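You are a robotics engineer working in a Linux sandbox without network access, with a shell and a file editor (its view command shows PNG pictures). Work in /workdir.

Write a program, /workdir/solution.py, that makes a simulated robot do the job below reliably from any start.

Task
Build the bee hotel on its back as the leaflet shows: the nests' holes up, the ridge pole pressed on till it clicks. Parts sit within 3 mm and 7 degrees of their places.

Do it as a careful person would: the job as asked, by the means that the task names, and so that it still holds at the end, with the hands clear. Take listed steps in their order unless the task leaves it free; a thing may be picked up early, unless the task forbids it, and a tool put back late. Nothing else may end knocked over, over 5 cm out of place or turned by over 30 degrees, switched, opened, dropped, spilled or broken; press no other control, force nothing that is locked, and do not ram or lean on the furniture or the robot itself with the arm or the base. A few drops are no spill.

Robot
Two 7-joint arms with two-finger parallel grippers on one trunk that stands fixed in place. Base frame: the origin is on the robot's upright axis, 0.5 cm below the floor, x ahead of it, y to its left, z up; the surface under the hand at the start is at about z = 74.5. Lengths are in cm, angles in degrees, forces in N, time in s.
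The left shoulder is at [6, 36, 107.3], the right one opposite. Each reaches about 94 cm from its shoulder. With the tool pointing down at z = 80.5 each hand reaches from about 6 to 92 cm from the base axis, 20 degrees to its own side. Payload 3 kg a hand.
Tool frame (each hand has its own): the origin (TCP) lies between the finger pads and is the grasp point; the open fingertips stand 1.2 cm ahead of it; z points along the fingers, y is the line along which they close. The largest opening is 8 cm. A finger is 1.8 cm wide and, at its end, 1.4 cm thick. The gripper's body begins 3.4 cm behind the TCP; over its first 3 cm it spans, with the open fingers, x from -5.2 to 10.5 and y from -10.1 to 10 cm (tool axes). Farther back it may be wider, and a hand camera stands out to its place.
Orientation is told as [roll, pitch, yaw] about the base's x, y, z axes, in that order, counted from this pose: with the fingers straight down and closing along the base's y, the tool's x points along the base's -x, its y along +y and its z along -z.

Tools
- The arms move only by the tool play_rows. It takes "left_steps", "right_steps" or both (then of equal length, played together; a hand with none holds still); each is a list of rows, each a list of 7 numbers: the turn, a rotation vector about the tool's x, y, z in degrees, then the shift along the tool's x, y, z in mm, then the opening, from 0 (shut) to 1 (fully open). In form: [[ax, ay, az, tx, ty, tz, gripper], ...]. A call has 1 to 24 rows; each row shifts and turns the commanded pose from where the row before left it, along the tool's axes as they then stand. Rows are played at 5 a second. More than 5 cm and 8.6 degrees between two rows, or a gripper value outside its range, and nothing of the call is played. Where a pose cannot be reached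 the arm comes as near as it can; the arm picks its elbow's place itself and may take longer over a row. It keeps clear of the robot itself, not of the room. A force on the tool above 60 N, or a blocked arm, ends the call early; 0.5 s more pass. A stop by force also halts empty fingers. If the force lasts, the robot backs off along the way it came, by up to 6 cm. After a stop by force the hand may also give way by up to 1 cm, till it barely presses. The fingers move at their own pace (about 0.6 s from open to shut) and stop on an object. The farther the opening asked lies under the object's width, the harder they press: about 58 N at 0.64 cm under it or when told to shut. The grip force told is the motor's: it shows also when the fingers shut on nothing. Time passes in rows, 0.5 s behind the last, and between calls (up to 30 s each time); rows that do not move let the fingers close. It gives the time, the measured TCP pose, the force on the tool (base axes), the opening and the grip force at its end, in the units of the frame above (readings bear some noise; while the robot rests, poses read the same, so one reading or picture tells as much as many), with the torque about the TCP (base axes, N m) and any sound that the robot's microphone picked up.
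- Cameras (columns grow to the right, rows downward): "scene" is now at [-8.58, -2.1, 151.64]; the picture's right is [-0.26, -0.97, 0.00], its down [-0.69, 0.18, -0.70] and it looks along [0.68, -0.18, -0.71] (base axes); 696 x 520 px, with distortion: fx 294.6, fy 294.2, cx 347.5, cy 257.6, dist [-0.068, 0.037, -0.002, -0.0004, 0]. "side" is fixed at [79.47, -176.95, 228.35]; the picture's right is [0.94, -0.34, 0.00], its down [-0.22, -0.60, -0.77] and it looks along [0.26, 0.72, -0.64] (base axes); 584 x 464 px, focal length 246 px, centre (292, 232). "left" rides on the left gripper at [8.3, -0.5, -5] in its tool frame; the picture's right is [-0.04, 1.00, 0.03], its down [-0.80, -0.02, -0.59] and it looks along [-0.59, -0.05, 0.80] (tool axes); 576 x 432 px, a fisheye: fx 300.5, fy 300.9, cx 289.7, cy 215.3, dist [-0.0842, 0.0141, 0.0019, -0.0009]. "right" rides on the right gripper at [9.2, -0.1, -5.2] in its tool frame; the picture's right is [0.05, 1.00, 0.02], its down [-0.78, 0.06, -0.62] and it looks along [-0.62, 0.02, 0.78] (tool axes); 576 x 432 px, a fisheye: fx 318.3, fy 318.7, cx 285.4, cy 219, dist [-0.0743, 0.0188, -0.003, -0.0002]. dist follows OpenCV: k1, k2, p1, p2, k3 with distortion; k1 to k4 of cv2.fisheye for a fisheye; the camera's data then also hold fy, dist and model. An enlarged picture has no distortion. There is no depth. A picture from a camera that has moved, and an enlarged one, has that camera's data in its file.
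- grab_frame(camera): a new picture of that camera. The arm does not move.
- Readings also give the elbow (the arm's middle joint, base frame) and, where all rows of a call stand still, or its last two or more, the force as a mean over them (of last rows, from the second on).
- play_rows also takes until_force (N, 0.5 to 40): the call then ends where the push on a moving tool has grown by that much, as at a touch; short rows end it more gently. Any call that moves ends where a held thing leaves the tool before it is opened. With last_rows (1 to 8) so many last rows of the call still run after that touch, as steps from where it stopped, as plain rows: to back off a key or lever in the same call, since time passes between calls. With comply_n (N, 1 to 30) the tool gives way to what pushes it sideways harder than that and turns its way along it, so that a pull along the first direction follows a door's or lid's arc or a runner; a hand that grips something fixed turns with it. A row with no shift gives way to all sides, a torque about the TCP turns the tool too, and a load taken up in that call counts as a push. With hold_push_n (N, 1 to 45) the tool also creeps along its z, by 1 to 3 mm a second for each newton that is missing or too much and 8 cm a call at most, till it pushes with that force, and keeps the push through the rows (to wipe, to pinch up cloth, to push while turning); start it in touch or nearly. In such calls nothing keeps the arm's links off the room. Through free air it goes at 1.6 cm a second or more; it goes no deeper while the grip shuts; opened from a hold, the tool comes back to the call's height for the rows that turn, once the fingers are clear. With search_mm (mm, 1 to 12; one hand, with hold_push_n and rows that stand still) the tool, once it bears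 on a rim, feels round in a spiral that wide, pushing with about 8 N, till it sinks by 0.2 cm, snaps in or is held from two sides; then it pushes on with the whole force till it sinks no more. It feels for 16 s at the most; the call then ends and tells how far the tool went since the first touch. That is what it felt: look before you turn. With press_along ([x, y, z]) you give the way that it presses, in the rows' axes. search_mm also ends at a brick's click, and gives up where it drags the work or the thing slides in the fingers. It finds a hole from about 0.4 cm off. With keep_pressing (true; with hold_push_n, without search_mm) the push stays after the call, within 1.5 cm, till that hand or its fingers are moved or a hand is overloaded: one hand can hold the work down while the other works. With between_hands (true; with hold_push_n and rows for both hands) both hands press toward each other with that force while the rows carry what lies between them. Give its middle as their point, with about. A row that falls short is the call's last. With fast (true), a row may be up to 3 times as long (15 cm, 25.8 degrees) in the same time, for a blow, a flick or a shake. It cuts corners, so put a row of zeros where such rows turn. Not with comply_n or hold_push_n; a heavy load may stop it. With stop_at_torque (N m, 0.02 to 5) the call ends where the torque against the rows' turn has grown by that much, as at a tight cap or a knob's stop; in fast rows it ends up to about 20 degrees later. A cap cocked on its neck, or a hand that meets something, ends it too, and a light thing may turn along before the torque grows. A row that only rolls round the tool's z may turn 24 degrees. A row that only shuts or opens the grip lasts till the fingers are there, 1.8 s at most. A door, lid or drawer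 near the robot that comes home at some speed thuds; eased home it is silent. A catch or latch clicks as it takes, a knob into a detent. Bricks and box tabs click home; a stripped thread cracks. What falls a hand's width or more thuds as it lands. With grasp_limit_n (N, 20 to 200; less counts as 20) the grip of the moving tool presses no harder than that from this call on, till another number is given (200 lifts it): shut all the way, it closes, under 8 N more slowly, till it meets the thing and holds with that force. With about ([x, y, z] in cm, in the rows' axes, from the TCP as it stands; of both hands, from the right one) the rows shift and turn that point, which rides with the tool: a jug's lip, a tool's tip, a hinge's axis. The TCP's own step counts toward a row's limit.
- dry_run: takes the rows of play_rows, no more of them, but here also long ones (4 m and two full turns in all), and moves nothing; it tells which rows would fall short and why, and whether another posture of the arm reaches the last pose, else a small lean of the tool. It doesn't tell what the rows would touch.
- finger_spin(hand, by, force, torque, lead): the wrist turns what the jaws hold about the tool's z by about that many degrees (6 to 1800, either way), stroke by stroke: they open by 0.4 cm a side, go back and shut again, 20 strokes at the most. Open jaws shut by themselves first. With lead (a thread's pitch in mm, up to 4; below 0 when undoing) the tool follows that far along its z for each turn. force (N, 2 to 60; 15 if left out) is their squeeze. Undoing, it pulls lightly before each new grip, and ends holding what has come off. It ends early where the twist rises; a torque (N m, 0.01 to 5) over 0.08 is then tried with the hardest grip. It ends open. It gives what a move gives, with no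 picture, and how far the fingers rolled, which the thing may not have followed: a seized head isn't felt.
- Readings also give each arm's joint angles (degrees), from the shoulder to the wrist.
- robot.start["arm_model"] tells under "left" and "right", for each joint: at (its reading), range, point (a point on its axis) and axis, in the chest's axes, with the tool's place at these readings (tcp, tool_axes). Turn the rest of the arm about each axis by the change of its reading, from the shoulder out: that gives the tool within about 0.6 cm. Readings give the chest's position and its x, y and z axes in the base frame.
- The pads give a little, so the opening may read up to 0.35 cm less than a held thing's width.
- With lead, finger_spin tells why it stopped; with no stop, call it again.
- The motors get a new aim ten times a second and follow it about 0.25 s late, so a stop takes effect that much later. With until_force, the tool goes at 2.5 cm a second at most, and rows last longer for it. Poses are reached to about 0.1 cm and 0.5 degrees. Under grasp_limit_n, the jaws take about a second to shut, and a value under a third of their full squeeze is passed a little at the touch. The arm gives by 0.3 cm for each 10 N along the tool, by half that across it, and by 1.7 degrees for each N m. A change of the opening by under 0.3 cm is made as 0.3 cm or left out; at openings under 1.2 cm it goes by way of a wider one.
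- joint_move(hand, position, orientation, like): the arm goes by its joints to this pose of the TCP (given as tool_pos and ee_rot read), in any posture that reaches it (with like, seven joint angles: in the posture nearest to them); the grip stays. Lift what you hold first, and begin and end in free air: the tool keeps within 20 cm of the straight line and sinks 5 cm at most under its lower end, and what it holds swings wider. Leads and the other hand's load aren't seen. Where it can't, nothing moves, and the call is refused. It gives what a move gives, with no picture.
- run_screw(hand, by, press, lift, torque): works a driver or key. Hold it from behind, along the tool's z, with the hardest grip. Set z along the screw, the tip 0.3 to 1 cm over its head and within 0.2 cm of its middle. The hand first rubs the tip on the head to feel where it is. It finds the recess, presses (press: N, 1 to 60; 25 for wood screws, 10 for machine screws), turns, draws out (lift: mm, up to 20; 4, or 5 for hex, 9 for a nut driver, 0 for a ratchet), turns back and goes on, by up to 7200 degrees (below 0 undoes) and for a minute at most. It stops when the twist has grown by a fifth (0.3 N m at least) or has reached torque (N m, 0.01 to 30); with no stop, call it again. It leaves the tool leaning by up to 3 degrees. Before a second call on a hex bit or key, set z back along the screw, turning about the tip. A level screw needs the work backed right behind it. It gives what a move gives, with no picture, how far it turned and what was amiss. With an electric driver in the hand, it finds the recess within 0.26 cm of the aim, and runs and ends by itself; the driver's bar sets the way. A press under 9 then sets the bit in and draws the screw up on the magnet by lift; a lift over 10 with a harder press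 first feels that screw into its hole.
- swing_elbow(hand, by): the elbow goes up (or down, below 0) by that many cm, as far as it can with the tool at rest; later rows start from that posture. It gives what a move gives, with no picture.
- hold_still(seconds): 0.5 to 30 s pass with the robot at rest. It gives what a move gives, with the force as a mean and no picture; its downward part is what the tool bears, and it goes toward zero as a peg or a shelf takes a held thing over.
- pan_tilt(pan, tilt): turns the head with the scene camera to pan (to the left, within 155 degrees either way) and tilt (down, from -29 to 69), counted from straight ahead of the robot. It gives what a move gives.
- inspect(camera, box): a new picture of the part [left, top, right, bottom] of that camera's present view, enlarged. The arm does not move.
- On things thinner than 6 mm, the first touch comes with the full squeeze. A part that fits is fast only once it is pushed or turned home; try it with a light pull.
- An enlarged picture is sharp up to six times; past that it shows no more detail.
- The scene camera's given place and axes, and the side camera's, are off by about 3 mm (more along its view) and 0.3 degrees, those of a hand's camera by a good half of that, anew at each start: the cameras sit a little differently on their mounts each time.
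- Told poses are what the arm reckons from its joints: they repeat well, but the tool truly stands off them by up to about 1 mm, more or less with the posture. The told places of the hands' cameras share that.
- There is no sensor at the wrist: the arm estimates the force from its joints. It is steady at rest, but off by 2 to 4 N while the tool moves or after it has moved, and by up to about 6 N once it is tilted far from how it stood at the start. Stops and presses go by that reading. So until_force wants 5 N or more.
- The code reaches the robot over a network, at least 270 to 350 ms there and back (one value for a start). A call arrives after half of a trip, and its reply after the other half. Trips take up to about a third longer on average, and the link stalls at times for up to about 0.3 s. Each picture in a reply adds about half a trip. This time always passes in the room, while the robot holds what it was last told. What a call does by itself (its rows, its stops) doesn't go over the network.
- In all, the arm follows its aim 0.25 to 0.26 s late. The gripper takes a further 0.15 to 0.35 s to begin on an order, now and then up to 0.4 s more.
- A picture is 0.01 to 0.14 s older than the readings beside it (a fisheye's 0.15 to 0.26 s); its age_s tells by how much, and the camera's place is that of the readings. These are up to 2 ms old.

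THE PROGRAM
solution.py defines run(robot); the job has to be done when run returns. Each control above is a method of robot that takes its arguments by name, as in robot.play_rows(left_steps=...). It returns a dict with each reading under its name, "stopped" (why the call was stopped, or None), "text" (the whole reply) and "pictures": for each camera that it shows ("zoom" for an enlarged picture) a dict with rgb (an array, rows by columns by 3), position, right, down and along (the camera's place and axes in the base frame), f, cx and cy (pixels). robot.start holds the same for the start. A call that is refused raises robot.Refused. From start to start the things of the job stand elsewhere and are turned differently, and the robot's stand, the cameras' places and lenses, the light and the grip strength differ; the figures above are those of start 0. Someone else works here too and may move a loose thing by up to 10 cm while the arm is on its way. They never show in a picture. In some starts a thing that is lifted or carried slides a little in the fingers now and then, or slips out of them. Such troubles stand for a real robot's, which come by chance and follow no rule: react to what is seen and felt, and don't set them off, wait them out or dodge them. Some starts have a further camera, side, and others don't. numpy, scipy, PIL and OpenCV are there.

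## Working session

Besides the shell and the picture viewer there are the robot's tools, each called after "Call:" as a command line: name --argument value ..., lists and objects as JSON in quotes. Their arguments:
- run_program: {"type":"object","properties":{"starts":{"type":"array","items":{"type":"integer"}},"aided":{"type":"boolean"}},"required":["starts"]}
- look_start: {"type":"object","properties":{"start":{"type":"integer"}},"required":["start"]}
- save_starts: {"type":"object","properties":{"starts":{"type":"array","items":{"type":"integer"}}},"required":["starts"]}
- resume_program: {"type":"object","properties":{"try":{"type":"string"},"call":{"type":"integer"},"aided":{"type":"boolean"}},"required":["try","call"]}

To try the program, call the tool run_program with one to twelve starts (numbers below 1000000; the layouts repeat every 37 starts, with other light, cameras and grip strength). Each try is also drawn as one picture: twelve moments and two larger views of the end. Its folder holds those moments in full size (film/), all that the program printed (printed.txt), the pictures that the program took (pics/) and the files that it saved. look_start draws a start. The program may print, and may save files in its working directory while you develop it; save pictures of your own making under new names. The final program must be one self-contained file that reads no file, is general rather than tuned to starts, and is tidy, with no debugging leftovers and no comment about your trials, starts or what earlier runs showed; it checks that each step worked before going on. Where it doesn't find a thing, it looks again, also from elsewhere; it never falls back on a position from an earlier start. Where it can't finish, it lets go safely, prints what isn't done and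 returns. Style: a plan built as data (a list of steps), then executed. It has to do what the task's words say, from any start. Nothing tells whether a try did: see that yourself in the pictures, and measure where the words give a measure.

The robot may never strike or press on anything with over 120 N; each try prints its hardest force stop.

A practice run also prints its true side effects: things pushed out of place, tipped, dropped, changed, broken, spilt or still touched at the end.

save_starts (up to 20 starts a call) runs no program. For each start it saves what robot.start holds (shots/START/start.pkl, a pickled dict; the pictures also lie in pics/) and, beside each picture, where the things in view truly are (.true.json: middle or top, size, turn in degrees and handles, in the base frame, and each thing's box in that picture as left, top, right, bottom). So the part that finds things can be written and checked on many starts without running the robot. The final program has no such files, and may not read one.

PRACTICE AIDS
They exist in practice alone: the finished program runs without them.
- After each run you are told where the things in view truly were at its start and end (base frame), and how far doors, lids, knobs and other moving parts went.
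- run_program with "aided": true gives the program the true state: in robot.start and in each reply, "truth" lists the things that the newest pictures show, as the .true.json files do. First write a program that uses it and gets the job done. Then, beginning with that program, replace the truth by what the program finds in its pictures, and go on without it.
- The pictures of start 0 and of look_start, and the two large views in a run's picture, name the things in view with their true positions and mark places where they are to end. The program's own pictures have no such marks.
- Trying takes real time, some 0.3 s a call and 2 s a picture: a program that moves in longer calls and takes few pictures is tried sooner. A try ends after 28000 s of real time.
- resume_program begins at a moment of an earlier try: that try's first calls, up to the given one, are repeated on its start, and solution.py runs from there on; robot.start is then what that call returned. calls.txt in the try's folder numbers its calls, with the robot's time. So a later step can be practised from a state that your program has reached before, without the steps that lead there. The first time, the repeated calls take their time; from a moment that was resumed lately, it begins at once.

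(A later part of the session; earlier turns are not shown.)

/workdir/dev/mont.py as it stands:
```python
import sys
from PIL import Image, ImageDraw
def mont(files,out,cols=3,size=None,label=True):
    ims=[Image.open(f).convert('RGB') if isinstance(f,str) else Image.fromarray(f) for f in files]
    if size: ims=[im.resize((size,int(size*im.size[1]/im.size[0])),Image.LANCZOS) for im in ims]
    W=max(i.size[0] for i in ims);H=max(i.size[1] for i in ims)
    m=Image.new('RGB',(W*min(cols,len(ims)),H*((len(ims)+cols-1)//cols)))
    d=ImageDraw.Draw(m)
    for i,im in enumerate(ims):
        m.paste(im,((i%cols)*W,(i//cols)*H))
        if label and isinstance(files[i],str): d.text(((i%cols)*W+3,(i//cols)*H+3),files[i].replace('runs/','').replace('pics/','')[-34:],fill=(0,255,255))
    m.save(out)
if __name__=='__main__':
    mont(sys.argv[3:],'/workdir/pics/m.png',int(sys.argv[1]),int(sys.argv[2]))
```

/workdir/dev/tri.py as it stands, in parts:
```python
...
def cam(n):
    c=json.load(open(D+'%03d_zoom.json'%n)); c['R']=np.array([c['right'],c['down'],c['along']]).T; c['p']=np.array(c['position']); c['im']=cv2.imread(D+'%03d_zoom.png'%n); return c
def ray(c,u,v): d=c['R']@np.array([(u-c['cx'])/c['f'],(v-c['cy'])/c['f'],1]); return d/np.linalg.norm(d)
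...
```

View /workdir/pics/m.png

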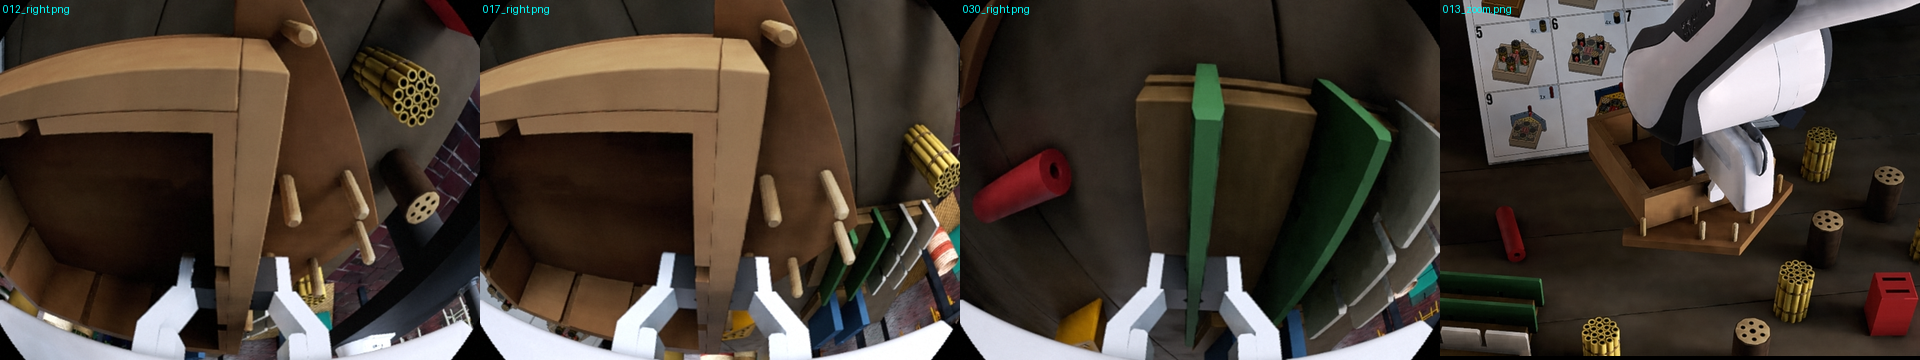

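```bash
mkdir -p /workdir/src && cd /workdir && cat > src/a_geometry.py <<'EOF'
"""Builds the bee hotel on its back, step by step as the leaflet shows.

Every part is found by fitting its model to the hand cameras' pictures.  Lengths are in cm,
angles in degrees, and a pose is a 4 x 4 matrix in the base frame unless it is named otherwise.
"""
import itertools
from collections import namedtuple

import cv2
import numpy as np
from scipy import fft
from scipy.spatial import ConvexHull, cKDTree
from scipy.spatial.transform import Rotation

# ---------------------------------------------------------------------------- poses

X, Y, Z = np.eye(3)


def unit(v):
    v = np.asarray(v, float)
    return v / np.maximum(np.linalg.norm(v, axis=-1, keepdims=True), 1e-9)


def pose(position=(0, 0, 0), axes=np.eye(3)):
    matrix = np.eye(4)
    matrix[:3, :3], matrix[:3, 3] = axes, position
    return matrix


def turn(rotvec):
    return pose(axes=Rotation.from_rotvec(rotvec, degrees=True).as_matrix())


def flat_pose(x, y, z, yaw=0.0):
    return pose((x, y, z)) @ turn(Z * yaw)


def inverse(matrix):
    return pose(-matrix[:3, :3].T @ matrix[:3, 3], matrix[:3, :3].T)


def apply(matrix, points):
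    return np.asarray(points, float) @ matrix[:3, :3].T + matrix[:3, 3]


def shifted(matrix, by):
    return pose(by) @ matrix


def turn_between(a, b):
    """The rotation vector from pose a to pose b, in a's axes."""
    return Rotation.from_matrix(a[:3, :3].T @ b[:3, :3]).as_rotvec(degrees=True)


def angle_between(a, b):
    return np.degrees(np.arccos(np.clip((np.sum(a[:3, :3] * b[:3, :3]) - 1) / 2, -1, 1)))


def gap(a, b):
    return np.linalg.norm(a[:3, 3] - b[:3, 3])


def heading(v):
    return np.degrees(np.arctan2(v[1], v[0]))


def wrap(angle, period=360.0):
    return (angle + period / 2) % period - period / 2


def ring(radius, count, centre=(0, 0), start=0.0):
    angles = np.radians(start + 360 * np.arange(count) / count)
    return np.add(centre, radius * np.c_[np.cos(angles), np.sin(angles)])


def stack(*layers):
    """The corners of a solid, from (outline, height) pairs."""
    return np.vstack([np.c_[outline, np.full(len(outline), z)] for outline, z in layers])


def box(x, y, z):
    return np.array(list(itertools.product(x, y, z)), float)


def rectangle(half_x, half_y, centre=(0, 0)):
    return np.add(centre, [(-half_x, -half_y), (half_x, -half_y), (half_x, half_y), (-half_x, half_y)])


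def along(a, b, spacing):
    count = max(1, int(round(np.linalg.norm(b - a) / spacing)))
    return a + (b - a) * ((np.arange(count) + 0.5) / count)[:, None]


EOF
cat > src/b_models.py <<'EOF'
# ---------------------------------------------------------------------------- the kit's parts
# Sizes are for a kit of scale 1; the scale of the kit at hand is measured.  A part's origin is
# the middle of its underside.  The shell's is under the middle of its box, with y to the ridge.

FLOOR, RIM, PEG_TOP = 1.2, 5.83, 3.9
OUTER, INNER, GROOVE = 8.25, 7.05, 7.47
PITCH = 4.9
DIVIDER = (14.6, 0.6, 4.42)
NEST = (4.0, 4.0, 6.44)
GABLE = (14.5, 4.1, 4.42)
ROOF = (11.1, 1.4, 7.55)
POLE = (2.2, 2.2, 8.8)
GABLE_PEG, GABLE_BORE = (2.62, 9.55), -0.8
ROOF_MIDDLE, ROOF_BORE, ROOF_SLOPE = (5.81, 10.52), 3.17, 30.0
RIDGE_PEG = 13.85
PLATE_TIP, EAVE = 15.17, 10.95
RACK_FLOOR, RACK_TOP = 0.8, 2.4


class Shape:
    """A union of convex solids, with the edges a camera can see of it and points on its skin."""

    def __init__(self, size, colour, period):
        self.size, self.colour, self.period = np.array(size), colour, period
        self.solids, self.corners = [], np.zeros((0, 3))
        self.edges = np.zeros((0, 4, 3))    # point, direction, and each side's normal times its width
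        self.outline = np.zeros((0, 2, 2))  # the top face's border: point, and normal into the face
        self.skin = np.zeros((0, 3))

    def add_solid(self, corners, shown=lambda points, directions: True):
        planes = ConvexHull(corners).equations
        planes = planes[np.unique(planes.round(3) + 0.0, axis=0, return_index=True)[1]]
        on = np.abs(corners @ planes[:, :3].T + planes[:, 3]) < 2e-3
        edges = []
        for i, j in itertools.combinations(range(len(planes)), 2):
            ends = corners[on[:, i] & on[:, j]]
            if len(ends) == 2:
                way = unit(ends[1] - ends[0])
                sides = [planes[k, :3] * np.linalg.norm(np.cross(corners[on[:, k]] - ends[0], way), axis=1).max()
                         for k in (i, j)]
                edges += [(point, way, *sides) for point in along(*ends, 0.35)]
        edges = np.array(edges)
        edges = edges[shown(edges[:, 0], edges[:, 1]) & (self.depth(edges[:, 0]) > 0.01)]
        apart = (self.edges[:, 0] @ planes[:, :3].T + planes[:, 3]).max(axis=1) > 0.01
        self.edges = np.vstack([self.edges[apart], edges])
        grid = box(*(np.linspace(a, b, int((b - a) / 0.55) + 2) for a, b in zip(corners.min(0), corners.max(0))))
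        depths = grid @ planes[:, :3].T + planes[:, 3]
        skin = (grid - depths.max(1)[:, None] * planes[depths.argmax(1), :3])[np.abs(depths.max(1)) < 0.25]
        skin = skin[(skin @ planes[:, :3].T + planes[:, 3]).max(axis=1) < 0.02]
        self.skin = np.vstack([self.skin, skin, corners])
        self.solids.append(planes)
        self.corners = np.vstack([self.corners, corners])

    def add_border(self, polygon, hole=False, drawn=True):
        """A border of the top face, counter-clockwise; drawn if it is not an edge of a solid already."""
        for a, b in zip(polygon, np.roll(polygon, -1, axis=0)):
            way = unit(b - a)
            inward = np.array([-way[1], way[0]]) * (-1 if hole else 1)
            self.outline = np.vstack([self.outline, [(point, inward) for point in along(a, b, 0.25)]])
            if drawn:
                for point in along(a, b, 0.35):
                    self.add_mark((*point, self.size[2]), (*way, 0), Z)

    def add_hole(self, centre, radius):
        self.add_border(ring(radius / np.cos(np.pi / 8), 8, centre), hole=True)

    def add_mark(self, point, direction, facing):
        """An edge that shows whenever the surface that bears it faces the camera."""
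        self.edges = np.vstack([self.edges, [(point, direction, facing, np.zeros(3))]])

    def depth(self, points):
        """Roughly how far the points lie outside the shape."""
        depths = [(points @ planes[:, :3].T + planes[:, 3]).max(axis=1) for planes in self.solids]
        return np.min(depths, axis=0) if depths else np.ones(len(points))


def upright_only(points, directions):
    return np.abs(directions[:, 2]) > 0.99


def make_shell():
    shape = Shape((2 * OUTER, 2 * OUTER, RIM), "wood", 360)
    eave = PLATE_TIP - EAVE * np.tan(np.radians(ROOF_SLOPE))
    plate = [(0, PLATE_TIP), (EAVE, eave), (-EAVE, eave), (EAVE - 0.8, eave - 1.4), (0.8 - EAVE, eave - 1.4)]
    shape.add_solid(stack((plate, 0), (plate, FLOOR)), lambda p, d: p[:, 2] > 0.1)
    shape.add_solid(box((-OUTER, OUTER), (-OUTER, OUTER), (0, FLOOR)), lambda p, d: p[:, 2] > 0.1)
    for quarter in range(4):
        side = turn(Z * 90 * quarter)
        shape.add_solid(apply(side, box((-OUTER, OUTER), (GROOVE, OUTER), (FLOOR, RIM))))
        for span in ((-GROOVE, -PITCH / 2 - 0.35), (0.35 - PITCH / 2, PITCH / 2 - 0.35), (PITCH / 2 + 0.35, GROOVE)):
            shape.add_solid(apply(side, box(span, (INNER, GROOVE), (FLOOR, RIM))),
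                            lambda p, d: np.abs(p[:, :2]).max(axis=1) < INNER + 0.01)
    bores = [apply(roof_seat(side), [(x, 0, 0)])[0, :2] for side in (-1, 1) for x in (-ROOF_BORE, ROOF_BORE)]
    for peg in [(0, RIDGE_PEG), GABLE_PEG, (-GABLE_PEG[0], GABLE_PEG[1]), *bores]:
        shape.add_solid(stack((ring(0.3, 8, peg), FLOOR), (ring(0.3, 8, peg), PEG_TOP - 0.15)), upright_only)
    shape.add_border(rectangle(OUTER, OUTER), drawn=False)
    shape.add_border(rectangle(INNER, INNER), hole=True, drawn=False)
    return shape


def make_divider(colour, slots_up):
    shape = Shape(DIVIDER, colour, 180)
    end, half, height = DIVIDER[0] / 2, DIVIDER[1] / 2, DIVIDER[2]
    middle, slot = height / 2, PITCH / 2
    profiles = [[(-end + 0.2, 0), (end - 0.2, 0), (end, 0.45), (-end, 0.45), (end, middle), (-end, middle)]]
    for a, b in ((-end, -slot - 0.35), (0.35 - slot, slot - 0.35), (slot + 0.35, end)):
        profiles.append([(a, middle), (b, middle), (a, height - 0.45), (b, height - 0.45),
                         (a + 0.18, height), (b - 0.18, height)])
    for profile in profiles:
        shape.add_solid(np.array([(x, y, z if slots_up else height - z) for x, z in profile for y in (-half, half)]))
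    shape.add_border(rectangle(end - 0.1, half), drawn=False)
    return shape


def make_block():
    shape = Shape(NEST, "red", 180)
    body, face = rectangle(2.015, 2.015), rectangle(1.89, 1.89)
    shape.add_solid(stack((face, 0), (body, 0.125), (body, NEST[2] - 0.125), (face, NEST[2])))
    shape.add_border(rectangle(1.97, 1.97), drawn=False)
    for x in (-0.9, 0.9):
        shape.add_border(rectangle(0.25, 1.3, (x, 0)), hole=True)
    return shape


def make_canes():
    shape = Shape(NEST, "straw", 60)
    shape.add_solid(stack((ring(2.0, 12), 0), (ring(2.0, 12), NEST[2])), upright_only)
    for centre in [(0, 0), *ring(0.82, 6), *ring(1.6, 12)]:
        shape.add_hole(centre, 0.28)
    for x, y in ring(1, 12):
        shape.add_mark((2 * x, 2 * y, 0), (-y, x, 0), (x, y, -0.2))
    return shape


def make_log():
    shape = Shape(NEST, "wood", 60)
    body, face = ring(1.98, 24), ring(1.85, 24)
    shape.add_solid(stack((face, 0), (body, 0.13), (body, NEST[2] - 0.13), (face, NEST[2])),
                    lambda p, d: p[:, 2] < NEST[2] - 0.5)
    shape.add_border(face)
    shape.add_hole((0, 0), 0.35)
    for centre in ring(1.12, 6):
        shape.add_hole(centre, 0.27)
    return shape


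def make_gable():
    shape = Shape(GABLE, "yellow", 360)
    end, half = GABLE[0] / 2, GABLE[1] / 2
    face = np.array([(-end, -half), (end, -half), (end, 0.4 - half), (0.8, half), (-0.8, half), (-end, 0.4 - half)])
    shape.add_solid(stack((face, 0), (face, GABLE[2])))
    shape.add_border(face, drawn=False)
    for x, y, radius in ((-GABLE_PEG[0], GABLE_BORE, 0.34), (GABLE_PEG[0], GABLE_BORE, 0.4), (0, -0.8, 0.35),
                         (0, 0.8, 0.35), (-1.31, 0, 0.26), (1.31, 0, 0.26), (-4.24, -1.2, 0.26), (4.24, -1.2, 0.26)):
        shape.add_hole((x, y), radius)
    return shape


def make_roof():
    shape = Shape(ROOF, "blue", 180)
    face = rectangle(ROOF[0] / 2, ROOF[1] / 2)
    shape.add_solid(stack((face, 0), (face, ROOF[2])))
    shape.add_border(face, drawn=False)
    for x in (-ROOF_BORE, ROOF_BORE):
        shape.add_hole((x, 0), 0.35)
    return shape


def make_pole():
    shape = Shape(POLE, "red", 360)
    body = ring(POLE[0] / 2, 20)
    shape.add_solid(stack((body, 0), (body, POLE[2] - 0.25), (ring(POLE[0] / 2 - 0.25, 20), POLE[2])))
    for x, y in ring(1, 12):
        shape.add_mark((0.4 * x, 0.4 * y, 0), (-y, x, 0), -Z)
    return shape


def make_slab(corners):
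    shape = Shape(np.ptp(corners, axis=0), None, 360)
    shape.add_solid(corners, lambda p, d: False)
    return shape


def roof_seat(side):
    return flat_pose(side * ROOF_MIDDLE[0], ROOF_MIDDLE[1], FLOOR, -side * ROOF_SLOPE)


def make_shapes():
    return {"shell": make_shell(), "white divider": make_divider("white", True),
            "green divider": make_divider("green", False), "nest block": make_block(),
            "cane bundle": make_canes(), "drilled log": make_log(), "gable block": make_gable(),
            "roof board": make_roof(), "ridge pole": make_pole()}


class Thing:
    """A shape somewhere in the room."""

    def __init__(self, kind, shape, at, scale):
        self.kind, self.shape, self.at, self.scale = kind, shape, at, scale
        self.seat = None

    def copy(self, at):
        return Thing(self.kind, self.shape, at, self.scale)

    def place(self, points):
        return apply(self.at, np.asarray(points) * self.scale)

    @property
    def size(self):
        return self.shape.size * self.scale

    @property
    def middle(self):
        return self.place(Z * self.shape.size[2] / 2)

    @property
    def skin(self):
        return self.place(self.shape.skin)

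    def hides(self, eye, points):
        """Which of the points this thing hides from the eye."""
        back = inverse(self.at)
        eye = apply(back, eye) / self.scale
        rays = apply(back, points) / self.scale - eye
        low, high = self.shape.corners.min(axis=0), self.shape.corners.max(axis=0)
        near = np.flatnonzero(pierced(np.c_[np.vstack([np.eye(3), -np.eye(3)]), np.r_[-high, low]], eye, rays))
        hidden = np.zeros(len(points), bool)
        if len(near):
            hidden[near] = np.any([pierced(planes, eye, rays[near]) for planes in self.shape.solids], axis=0)
        return hidden


def pierced(planes, eye, rays):
    """Which of the stretches from the eye to eye + ray pass through a convex solid."""
    rates = rays @ planes[:, :3].T + 1e-12
    crossings = -(planes[:, :3] @ eye + planes[:, 3] + 0.01) / rates
    enter = np.where(rates < 0, crossings, 0).max(axis=1, initial=0)
    leave = np.where(rates > 0, crossings, 1).min(axis=1, initial=1)
    return enter < leave


EOF
cat > src/c_vision.py <<'EOF'
# ---------------------------------------------------------------------------- pictures

COLOURS = {
    "red": lambda r, g, b: (r > 1.75 * g) & (r > 1.5 * b),
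    "green": lambda r, g, b: (g > 1.2 * r) & (g > 1.03 * b),
    "blue": lambda r, g, b: (b > 1.4 * r) & (b > 1.12 * g),
    "yellow": lambda r, g, b: (g > 1.9 * b) & (g > 0.55 * r) & (g < 1.2 * r),
    "straw": lambda r, g, b: (g > 1.2 * b) & (g > 0.6 * r) & (g < 1.25 * r),
    "wood": lambda r, g, b: (r > 1.08 * b) & (r > 0.95 * g) & (r < 2.3 * g),
    "white": lambda r, g, b: (np.minimum(np.minimum(r, g), b) > np.maximum(0.7 * np.maximum(np.maximum(r, g), b), 70)),
}

# How far a fit may stray from its first guess: along x, y, z (cm) and about them (degrees).
STANDING = (1.0, 1.0, 0.08, 0.1, 0.1, 10.0)
LOOSELY = (1.0, 1.0, 1.0, 8.0, 8.0, 10.0)
LENS_PLAY = (0.2, 0.2, 0.25, 0.25, 0.25, 0.25)


def sample(image, pixels):
    """The image's values at pixels of any leading shape, interpolated."""
    flat = pixels.reshape(-1, 2).astype(np.float32)
    padded = np.pad(flat, ((0, -len(flat) % 1024 or 1024), (0, 0))).reshape(-1, 1024, 2)
    values = cv2.remap(image, padded, None, cv2.INTER_LINEAR, borderMode=cv2.BORDER_REPLICATE)
    return values.reshape(-1, *image.shape[2:])[:len(flat)].reshape(*pixels.shape[:-1], *image.shape[2:])


def slopes(image):
    return [cv2.Sobel(image, cv2.CV_32F, *order, scale=1 / 8) for order in ((1, 0), (0, 1))]


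class View:
    """A picture from a hand's camera."""

    def __init__(self, picture, arm, tool, hand):
        self.picture, self.arm, self.tool, self.hand = picture, arm, tool, hand
        told = pose(picture["position"], np.column_stack([picture[key] for key in ("right", "down", "along")]))
        self.mount = inverse(tool) @ told
        self.image = cv2.GaussianBlur(np.asarray(picture["rgb"], np.float32), (0, 0), 0.8)
        self.grain = float(np.percentile(np.linalg.norm(slopes(self.image)[0], axis=2), 40)) + 0.2

    @property
    def camera(self):
        return self.tool @ self.arm.lens_fix @ self.mount

    @property
    def eye(self):
        return self.camera[:3, 3]

    def project(self, points):
        data = self.picture
        local = apply(inverse(self.camera), points)
        if data.get("model") == "fisheye":
            across = np.maximum(np.hypot(local[..., 0], local[..., 1]), 1e-9)
            angle = np.minimum(np.arctan2(across, local[..., 2]), 1.45)
            factor = angle * np.polyval([*data["dist"][::-1], 1], angle ** 2) / across
        else:
            factor = 1 / np.maximum(local[..., 2], 0.1)
        return local[..., :2] * factor[..., None] * (data["f"], data.get("fy", data["f"])) + (data["cx"], data["cy"])

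    def frames(self, pixels, margin=4):
        rows, columns = self.image.shape[:2]
        inside = np.all((pixels > margin) & (pixels < (columns - 1 - margin, rows - 1 - margin)), axis=-1)
        if self.picture.get("model") == "fisheye":
            inside &= np.linalg.norm(pixels - (self.picture["cx"], self.picture["cy"]), axis=-1) < 0.97 * self.picture["f"]
        return inside

    def sees(self, points, things):
        seen, eye = self.frames(self.project(points)), self.eye
        for thing in [self.hand, *things]:
            seen[seen] = ~thing.hides(eye, points[seen])
        return seen

    def edges(self, thing, others):
        """The edges of a thing that should show here: points and directions in its own frame."""
        points, directions, side_a, side_b = thing.shape.edges.transpose(1, 0, 2)
        rays = apply(inverse(thing.at), self.eye) / thing.scale - points
        per_cm = self.picture["f"] / np.sum(rays ** 2, axis=1)
        wide_a, wide_b = (np.sum(side * rays, axis=1) * per_cm for side in (side_a, side_b))
        mark = ~side_b.any(axis=1)
        crease = (np.minimum(wide_a, wide_b) > 4) & (np.sum(unit(side_a) * unit(side_b), axis=1) < 0.8)
        shows = np.where(mark, wide_a > 3, crease | (wide_a * wide_b < 0))
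        shows &= np.abs(np.sum(unit(rays) * directions, axis=1)) < 0.97
        shows[shows] = self.sees(thing.place(points[shows]), [thing, *others])
        return points[shows], directions[shows]

    def trace(self, points, directions):
        """Where edges fall in the picture, and their normals there."""
        pixels = self.project(points)
        ways = unit(self.project(points + 0.01 * directions) - pixels)
        return pixels, ways[..., ::-1] * (1, -1)

    def nearest_edges(self, pixels, normals, reach):
        """How far along each normal the picture has an edge, and how clear that is (0 to 1)."""
        steps = np.arange(-reach - 1, reach + 1.01, 0.5)
        line = pixels[:, None] + steps[:, None] * normals[:, None]
        sideways = (normals[:, ::-1] * (1.5, -1.5))[:, None]
        profile = sum(sample(self.image, line + k * sideways) for k in (-1, 0, 1)) / 3
        slope = np.linalg.norm(profile[:, 2:] - profile[:, :-2], axis=2)
        before, here, after = slope[:, :-2], slope[:, 1:-1], slope[:, 2:]
        clear = here ** 2 / (here ** 2 + (2.5 * self.grain) ** 2) * ((here >= before) & (here > after))
        best = np.arange(len(pixels)), (clear * here ** 0.35 * np.exp(-(steps[2:-2] / reach) ** 2)).argmax(axis=1)
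        bend = np.minimum(before[best] - 2 * here[best] + after[best], -1e-6)
        return steps[2:-2][best[1]] + np.clip((before[best] - after[best]) / bend, -1, 1) / 4, clear[best]

    def agreement(self, pixels, normals, blur=0.5):
        """How well the picture's slopes run along these normals (0 to 1 for each)."""
        dx, dy = slopes(cv2.GaussianBlur(self.image, (0, 0), blur))
        xx, yy, xy = (np.einsum("ijk,ijk->ij", a, b) for a, b in ((dx, dx), (dy, dy), (dx, dy)))
        field = np.dstack([xx - yy, 2 * xy]) / (xx + yy + np.float32((2.0 * self.grain) ** 2))[..., None]
        found = sample(field, pixels)
        nx, ny = normals[..., 0], normals[..., 1]
        return np.maximum(found[..., 0] * (nx * nx - ny * ny) + found[..., 1] * 2 * nx * ny, 0) ** 2 * self.frames(pixels)

    def plan_view(self, height, corner, cells, cell):
        """The picture laid flat on a level plane, and which of its cells are in sight."""
        x, y = np.meshgrid(*(corner[k] + cell * np.arange(cells[k]) for k in (0, 1)))
        points = np.dstack([x, y, np.full(x.shape, height)])
        pixels = self.project(points)
        blur = 0.4 * cell * self.picture["f"] / (self.eye[2] - height)
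        return sample(cv2.GaussianBlur(self.image, (0, 0), blur), pixels), self.frames(pixels)


def nudge(step, frame):
    """The motion that shifts by step[:3] and turns by step[3:6] in a frame."""
    return frame @ pose(step[:3]) @ turn(step[3:6]) @ inverse(frame)


def levers(points, pulls, frame):
    """How the points' offsets in the picture change with a nudge in this frame."""
    return np.c_[pulls @ frame[:3, :3], np.radians(np.cross(points - frame[:3, 3], pulls) @ frame[:3, :3])]


def fit(thing, views, others=(), play=STANDING, frame=None, reaches=(8, 5, 3, 2, 2), scale_play=0.0, lens=False):
    """Moves a thing till its edges lie on those in the pictures; with lens, the camera on its bracket too."""
    frame = pose(thing.middle) if frame is None else frame
    stiffness = 1 / np.maximum(np.r_[play, scale_play, np.multiply(LENS_PLAY, lens)], 1e-6) ** 2
    total = np.zeros(13)
    for reach in reaches:
        rows, offsets, clears, spreads = [], [], [], []
        for view in views:
            points, directions = view.edges(thing, others)
            points = thing.place(points)
            pixels, normals = view.trace(points, directions @ thing.at[:3, :3].T)
            offset, clear = view.nearest_edges(pixels, normals, reach)
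            pulls = np.column_stack([np.sum((view.project(points + 0.01 * axis) - pixels) * normals, axis=1) / 0.01
                                     for axis in (X, Y, Z)])
            rows.append(np.c_[levers(points, pulls, frame), np.sum(pulls * (points - thing.at[:3, 3]), axis=1),
                              -levers(points, pulls, view.camera)])
            offsets.append(offset)
            clears.append(clear)
            spreads.append(np.hypot(0.5, 0.02 * np.linalg.norm(pulls, axis=1)))
        rows, offsets, clears, spreads = map(np.concatenate, (rows, offsets, clears, spreads))
        step = np.zeros(13)
        for width in np.geomspace(reach, 1.0, 5):
            weights = clears / (3 * spreads) ** 2 / (1 + ((offsets - rows @ step) / (width * spreads)) ** 2)
            step = np.linalg.solve(rows.T * weights @ rows + np.diag(stiffness),
                                   rows.T @ (weights * offsets) - stiffness * total)
        total += step
        thing.at = nudge(step, frame) @ thing.at
        thing.scale *= 1 + step[6]
        if lens:
            arm = views[0].arm
            arm.lens_fix = nudge(step[7:], arm.lens_fix @ views[0].mount) @ arm.lens_fix


Match = namedtuple("Match", "edges colour share")


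def match(thing, view, others=()):
    """The parts of a thing's edges and of its colour that a picture bears out, and the part in sight."""
    points, directions = view.edges(thing, others)
    skin = thing.skin[::max(1, len(thing.shape.skin) // 400)]
    skin = skin[~thing.hides(view.eye, skin)]
    seen = view.sees(skin, others)
    if len(points) < 12 or seen.sum() < 8:
        return Match(0.0, 0.0, 0.0)
    pixels, normals = view.trace(thing.place(points), directions @ thing.at[:3, :3].T)
    offsets, clear = view.nearest_edges(pixels, normals, 4)
    slack = np.hypot(1.0, 0.05 * view.picture["f"] / np.linalg.norm(thing.place(points) - view.eye, axis=1))
    found = (np.abs(offsets) < slack) & (clear > 0.4) & (view.agreement(pixels, normals) > 0.2)
    tinted = COLOURS[thing.shape.colour](*(sample(view.image, view.project(skin[seen])) + 2).T)
    return Match(found.mean(), tinted.mean(), seen.mean())


def best_guesses(thing, view, others, guesses, count, blur=1.5):
    """Those of the poses, all near the thing's own, at which its edges suit the picture best."""
    points, directions = view.edges(thing, others)
    if len(points) < 12:
        return []
    stride = max(1, len(points) // 120)
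    guesses = np.array(guesses)
    axes = guesses[:, :3, :3].transpose(0, 2, 1)
    pixels, normals = view.trace(points[::stride] * thing.scale @ axes + guesses[:, None, :3, 3], directions[::stride] @ axes)
    chosen = []
    for index in np.argsort(-view.agreement(pixels, normals, blur).mean(axis=1))[:60 * count]:
        if len(chosen) < count and all(np.abs(pixels[index] - pixels[other]).max() > 6 for other in chosen):
            chosen.append(index)
    return list(guesses[chosen])


def spot_standing(shape, view, foot, scales, area, count):
    """Poses and scales at which the top face of an upright part may show: (score, pose, scale), best first."""
    radius = np.linalg.norm(shape.outline[:, 0], axis=1).max()
    cell = 0.12 if radius < 3 else 0.2 if radius < 8 else 0.3
    cells = [fft.next_fast_len(int(length / cell)) for length in area[1] - area[0]]
    image, seen = view.plan_view(foot + shape.size[2] * np.mean(scales), area[0], cells, cell)
    light = {"red": (1, 0, 0), "green": (-0.5, 1.5, 0), "blue": (0, 0, 1), "white": (0, 0, 1)}.get(shape.colour, (0.6, 0.4, 0))
    dx, dy = slopes(np.log(np.maximum(image @ np.float32(light), 0) + 12))
    tint = cv2.dilate(COLOURS[shape.colour](*(image + 2).transpose(2, 0, 1)).astype(np.uint8), np.ones((5, 5)))
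    spectrum = fft.fft2(((dx + 1j * dy) / (np.hypot(dx, dy) + 0.05) * seen * tint).astype(np.complex64))
    points, normals = (shape.outline @ (1, 1j)).T
    period = 90 if radius > 8 else shape.period
    best, choice = np.zeros(image.shape[:2], np.float32), np.zeros(image.shape[:2], int)
    trials = list(itertools.product(scales, np.arange(0, period, np.degrees(1.6 * cell / radius))))
    for index, (scale, yaw) in enumerate(trials):
        spin = np.exp(1j * np.radians(yaw))
        at = np.round(points * spin * scale / cell)
        template = np.zeros(spectrum.shape, np.complex64)
        np.add.at(template, (at.imag.astype(int), at.real.astype(int)), normals * spin / len(points))
        score = fft.ifft2(spectrum * fft.fft2(template).conj()).real
        choice[score > best] = index
        best = np.maximum(best, score)
    spots = []
    while len(spots) < count and best.max() > 0.25:
        row, column = np.unravel_index(best.argmax(), best.shape)
        scale, yaw = trials[choice[row, column]]
        spots.append((best[row, column], flat_pose(*(area[0] + cell * np.array([column, row])), foot, yaw), scale))
        taken = (shape.outline[:, 0] @ (1, 1j)) * np.exp(1j * np.radians(yaw)) / cell + complex(column, row)
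        cv2.fillConvexPoly(best, cv2.convexHull(np.c_[taken.real, taken.imag].astype(np.int32)), 0)
    return spots


EOF
cat > src/d_arm.py <<'EOF'
# ---------------------------------------------------------------------------- the arms

POINTING_DOWN = np.diag([-1.0, 1.0, -1.0, 1.0])
FINGERTIP = 1.2
FULL_OPENING = 8.0


def hand_boxes(opening):
    """The fingers, the hand's body and the wrist as (low corner, high corner) in the tool frame."""
    half = opening / 2
    finger = [((-0.9, half, -0.55), (0.9, half + 1.4, FINGERTIP)),
              ((-1.0, half + 0.3, -1.3), (1.0, half + 1.95, -0.55)),
              ((-1.1, half + 0.8, -3.4), (1.1, half + 2.65, -1.3))]
    other = [((low[0], -high[1], low[2]), (high[0], -low[1], high[2])) for low, high in finger]
    body = [((-2.3, -10.2, -10.5), (2.3, 10.2, -3.4)), ((-5.3, -2.0, -7.5), (-2.3, 2.0, -3.6)),
            ((-4.6, -8.6, -24.0), (4.6, 8.6, -10.0))]
    return np.array(finger + other + body)


class Hand:
    """The hand as something that hides things from its own camera."""

    def __init__(self, tool, opening):
        self.tool, self.opening = tool, opening

    def hides(self, eye, points):
        eye = apply(inverse(self.tool), eye)
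        rays = apply(inverse(self.tool), points) - eye
        sides = np.vstack([np.eye(3), -np.eye(3)])
        return np.any([pierced(np.c_[sides, np.r_[-high, low] - (0.15, 0.02, 0.15) * np.ones((2, 1)).ravel()[0] if False else np.r_[-high, low] - np.tile((0.15, 0.02, 0.15), 2)], eye, rays)
                       for low, high in hand_boxes(self.opening)[:7]], axis=0)


EOF
python3 - <<'EOF'
s=open('/workdir/src/d_arm.py').read()
a=s.index("        return np.any([pierced(np.c_[sides"); b=s.index("for low, high in hand_boxes(self.opening)[:7]")
s=s[:a]+"        return np.any([pierced(np.c_[sides, np.r_[-high, low] - np.tile((0.15, 0.02, 0.15), 2)], eye, rays)\n                       "+s[b:]
open('/workdir/src/d_arm.py','w').write(s)
EOF
cat > dev/lib.py <<'EOF'
import glob,json,sys,time,os,pickle,types
sys.path.insert(0,'/workdir/dev')
from mont import mont
for _f in sorted(glob.glob('/workdir/src/[a-y]_*.py')): exec(compile(open(_f).read(),_f,'exec'))
np.set_printoptions(precision=2,suppress=True,linewidth=160)
class FakeArm:
    def __init__(s): s.lens_fix=np.eye(4)
class NoHand:
    def hides(s,e,p): return np.zeros(len(p),bool)
def oldview(png,arm):
    c=json.load(open(png[:-4]+'.json')); c['rgb']=cv2.imread(png)[...,::-1].copy()
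    told=pose(c['position'],np.column_stack([c[k] for k in ('right','down','along')]))
    told[:3,:3]=Rotation.from_matrix(told[:3,:3]).as_matrix()
    v=View(c,arm,told,NoHand()); v.name=png; return v
def truth(s):
    seen={}
    for f in glob.glob(f'/workdir/shots/{s%37}/pics/*.true.json'):
        for t in json.load(open(f))['things']: seen[(t['name'],tuple(t['centre']))]=t
    return list(seen.values())
def draw(view,things,others=(),k=1,crop=False,gamma=.7):
    im=(255*(np.asarray(view.picture['rgb'])/255.)**gamma).astype('uint8')
    im=cv2.resize(im,None,fx=k,fy=k,interpolation=cv2.INTER_CUBIC); al=[]
    for t in things:
        p,d=view.edges(t,[o for o in [*things,*others] if o is not t])
        if not len(p): continue
        px,n=view.trace(t.place(p),d@t.at[:3,:3].T); off,cl=view.nearest_edges(px,n,4)
        for q,o,c in zip(px,off,cl):
            cv2.circle(im,tuple(np.round(((q+.5)*k-.5)*16).astype(int).tolist()),18,(0,255,255) if abs(o)<1.2 and c>.4 else (255,0,255),-1,cv2.LINE_AA,4)
        al.append(px)
    if crop and al:
        a=np.vstack(al)*k; c=(a.min(0)+a.max(0))/2; r=np.ptp(a,axis=0).max()/2+12*k
        im=cv2.getRectSubPix(im,(int(2*r),int(2*r)),tuple(map(float,c)))
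    return im
def desc(T): return '(%.2f %.2f %.2f | yaw %.1f tilt %.1f)'%(*T[:3,3],heading(T[:3,0]),np.degrees(np.arccos(np.clip(T[2,2],-1,1))))
EOF
cat > dev/t1.py <<'EOF'
from lib import *
t0=time.time(); S=make_shapes(); print('shapes',time.time()-t0,{k:(len(s.edges),len(s.skin)) for k,s in S.items()})
D='/workdir/runs/004_start0/pics/%03d_zoom.png'
R=FakeArm()
V=[oldview(D%n,R) for n in (17,20,22,25,27,30)]
sh=Thing('shell',S['shell'],flat_pose(64.6,-27.9,74.53,100)@pose((0,-3.46,0)),1.0)
t0=time.time(); fit(sh,V,play=(1,1,1,.1,.1,5),reaches=(12,8,5,3,3,2,2),scale_play=.05,lens=True)
print(time.time()-t0,desc(sh.at),sh.scale,R.lens_fix[:3,3],turn_between(np.eye(4),R.lens_fix),desc(sh.at@pose((0,3.46,0))))
print([np.round(match(sh,v),2) for v in V])
mont([draw(v,[sh]) for v in V],'/workdir/pics/m.png',3)
EOF
cd dev && python3 t1.py
```

```text
shapes 0.16619086265563965 {'shell': (1037, 8682), 'white divider': (288, 878), 'green divider': (288, 878), 'nest block': (296, 522), 'cane bundle': (380, 410), 'drilled log': (560, 570), 'gable block': (322, 776), 'roof board': (248, 808), 'ridge pole': (572, 436)}
0.15047216415405273 (68.13 -27.27 74.66 | yaw 99.6 tilt 0.0) 0.9887519676388706 [-0.03 -0.11  0.1 ] [-0.1  -0.29  0.13] (64.72 -27.85 74.66 | yaw 99.6 tilt 0.0)
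[array([0.14, 0.93, 0.82]), array([0.1 , 0.89, 0.98]), array([0.08, 0.98, 0.92]), array([0.09, 0.96, 0.95]), array([0.14, 0.93, 0.81]), array([0.08, 0.74, 0.39])]
```

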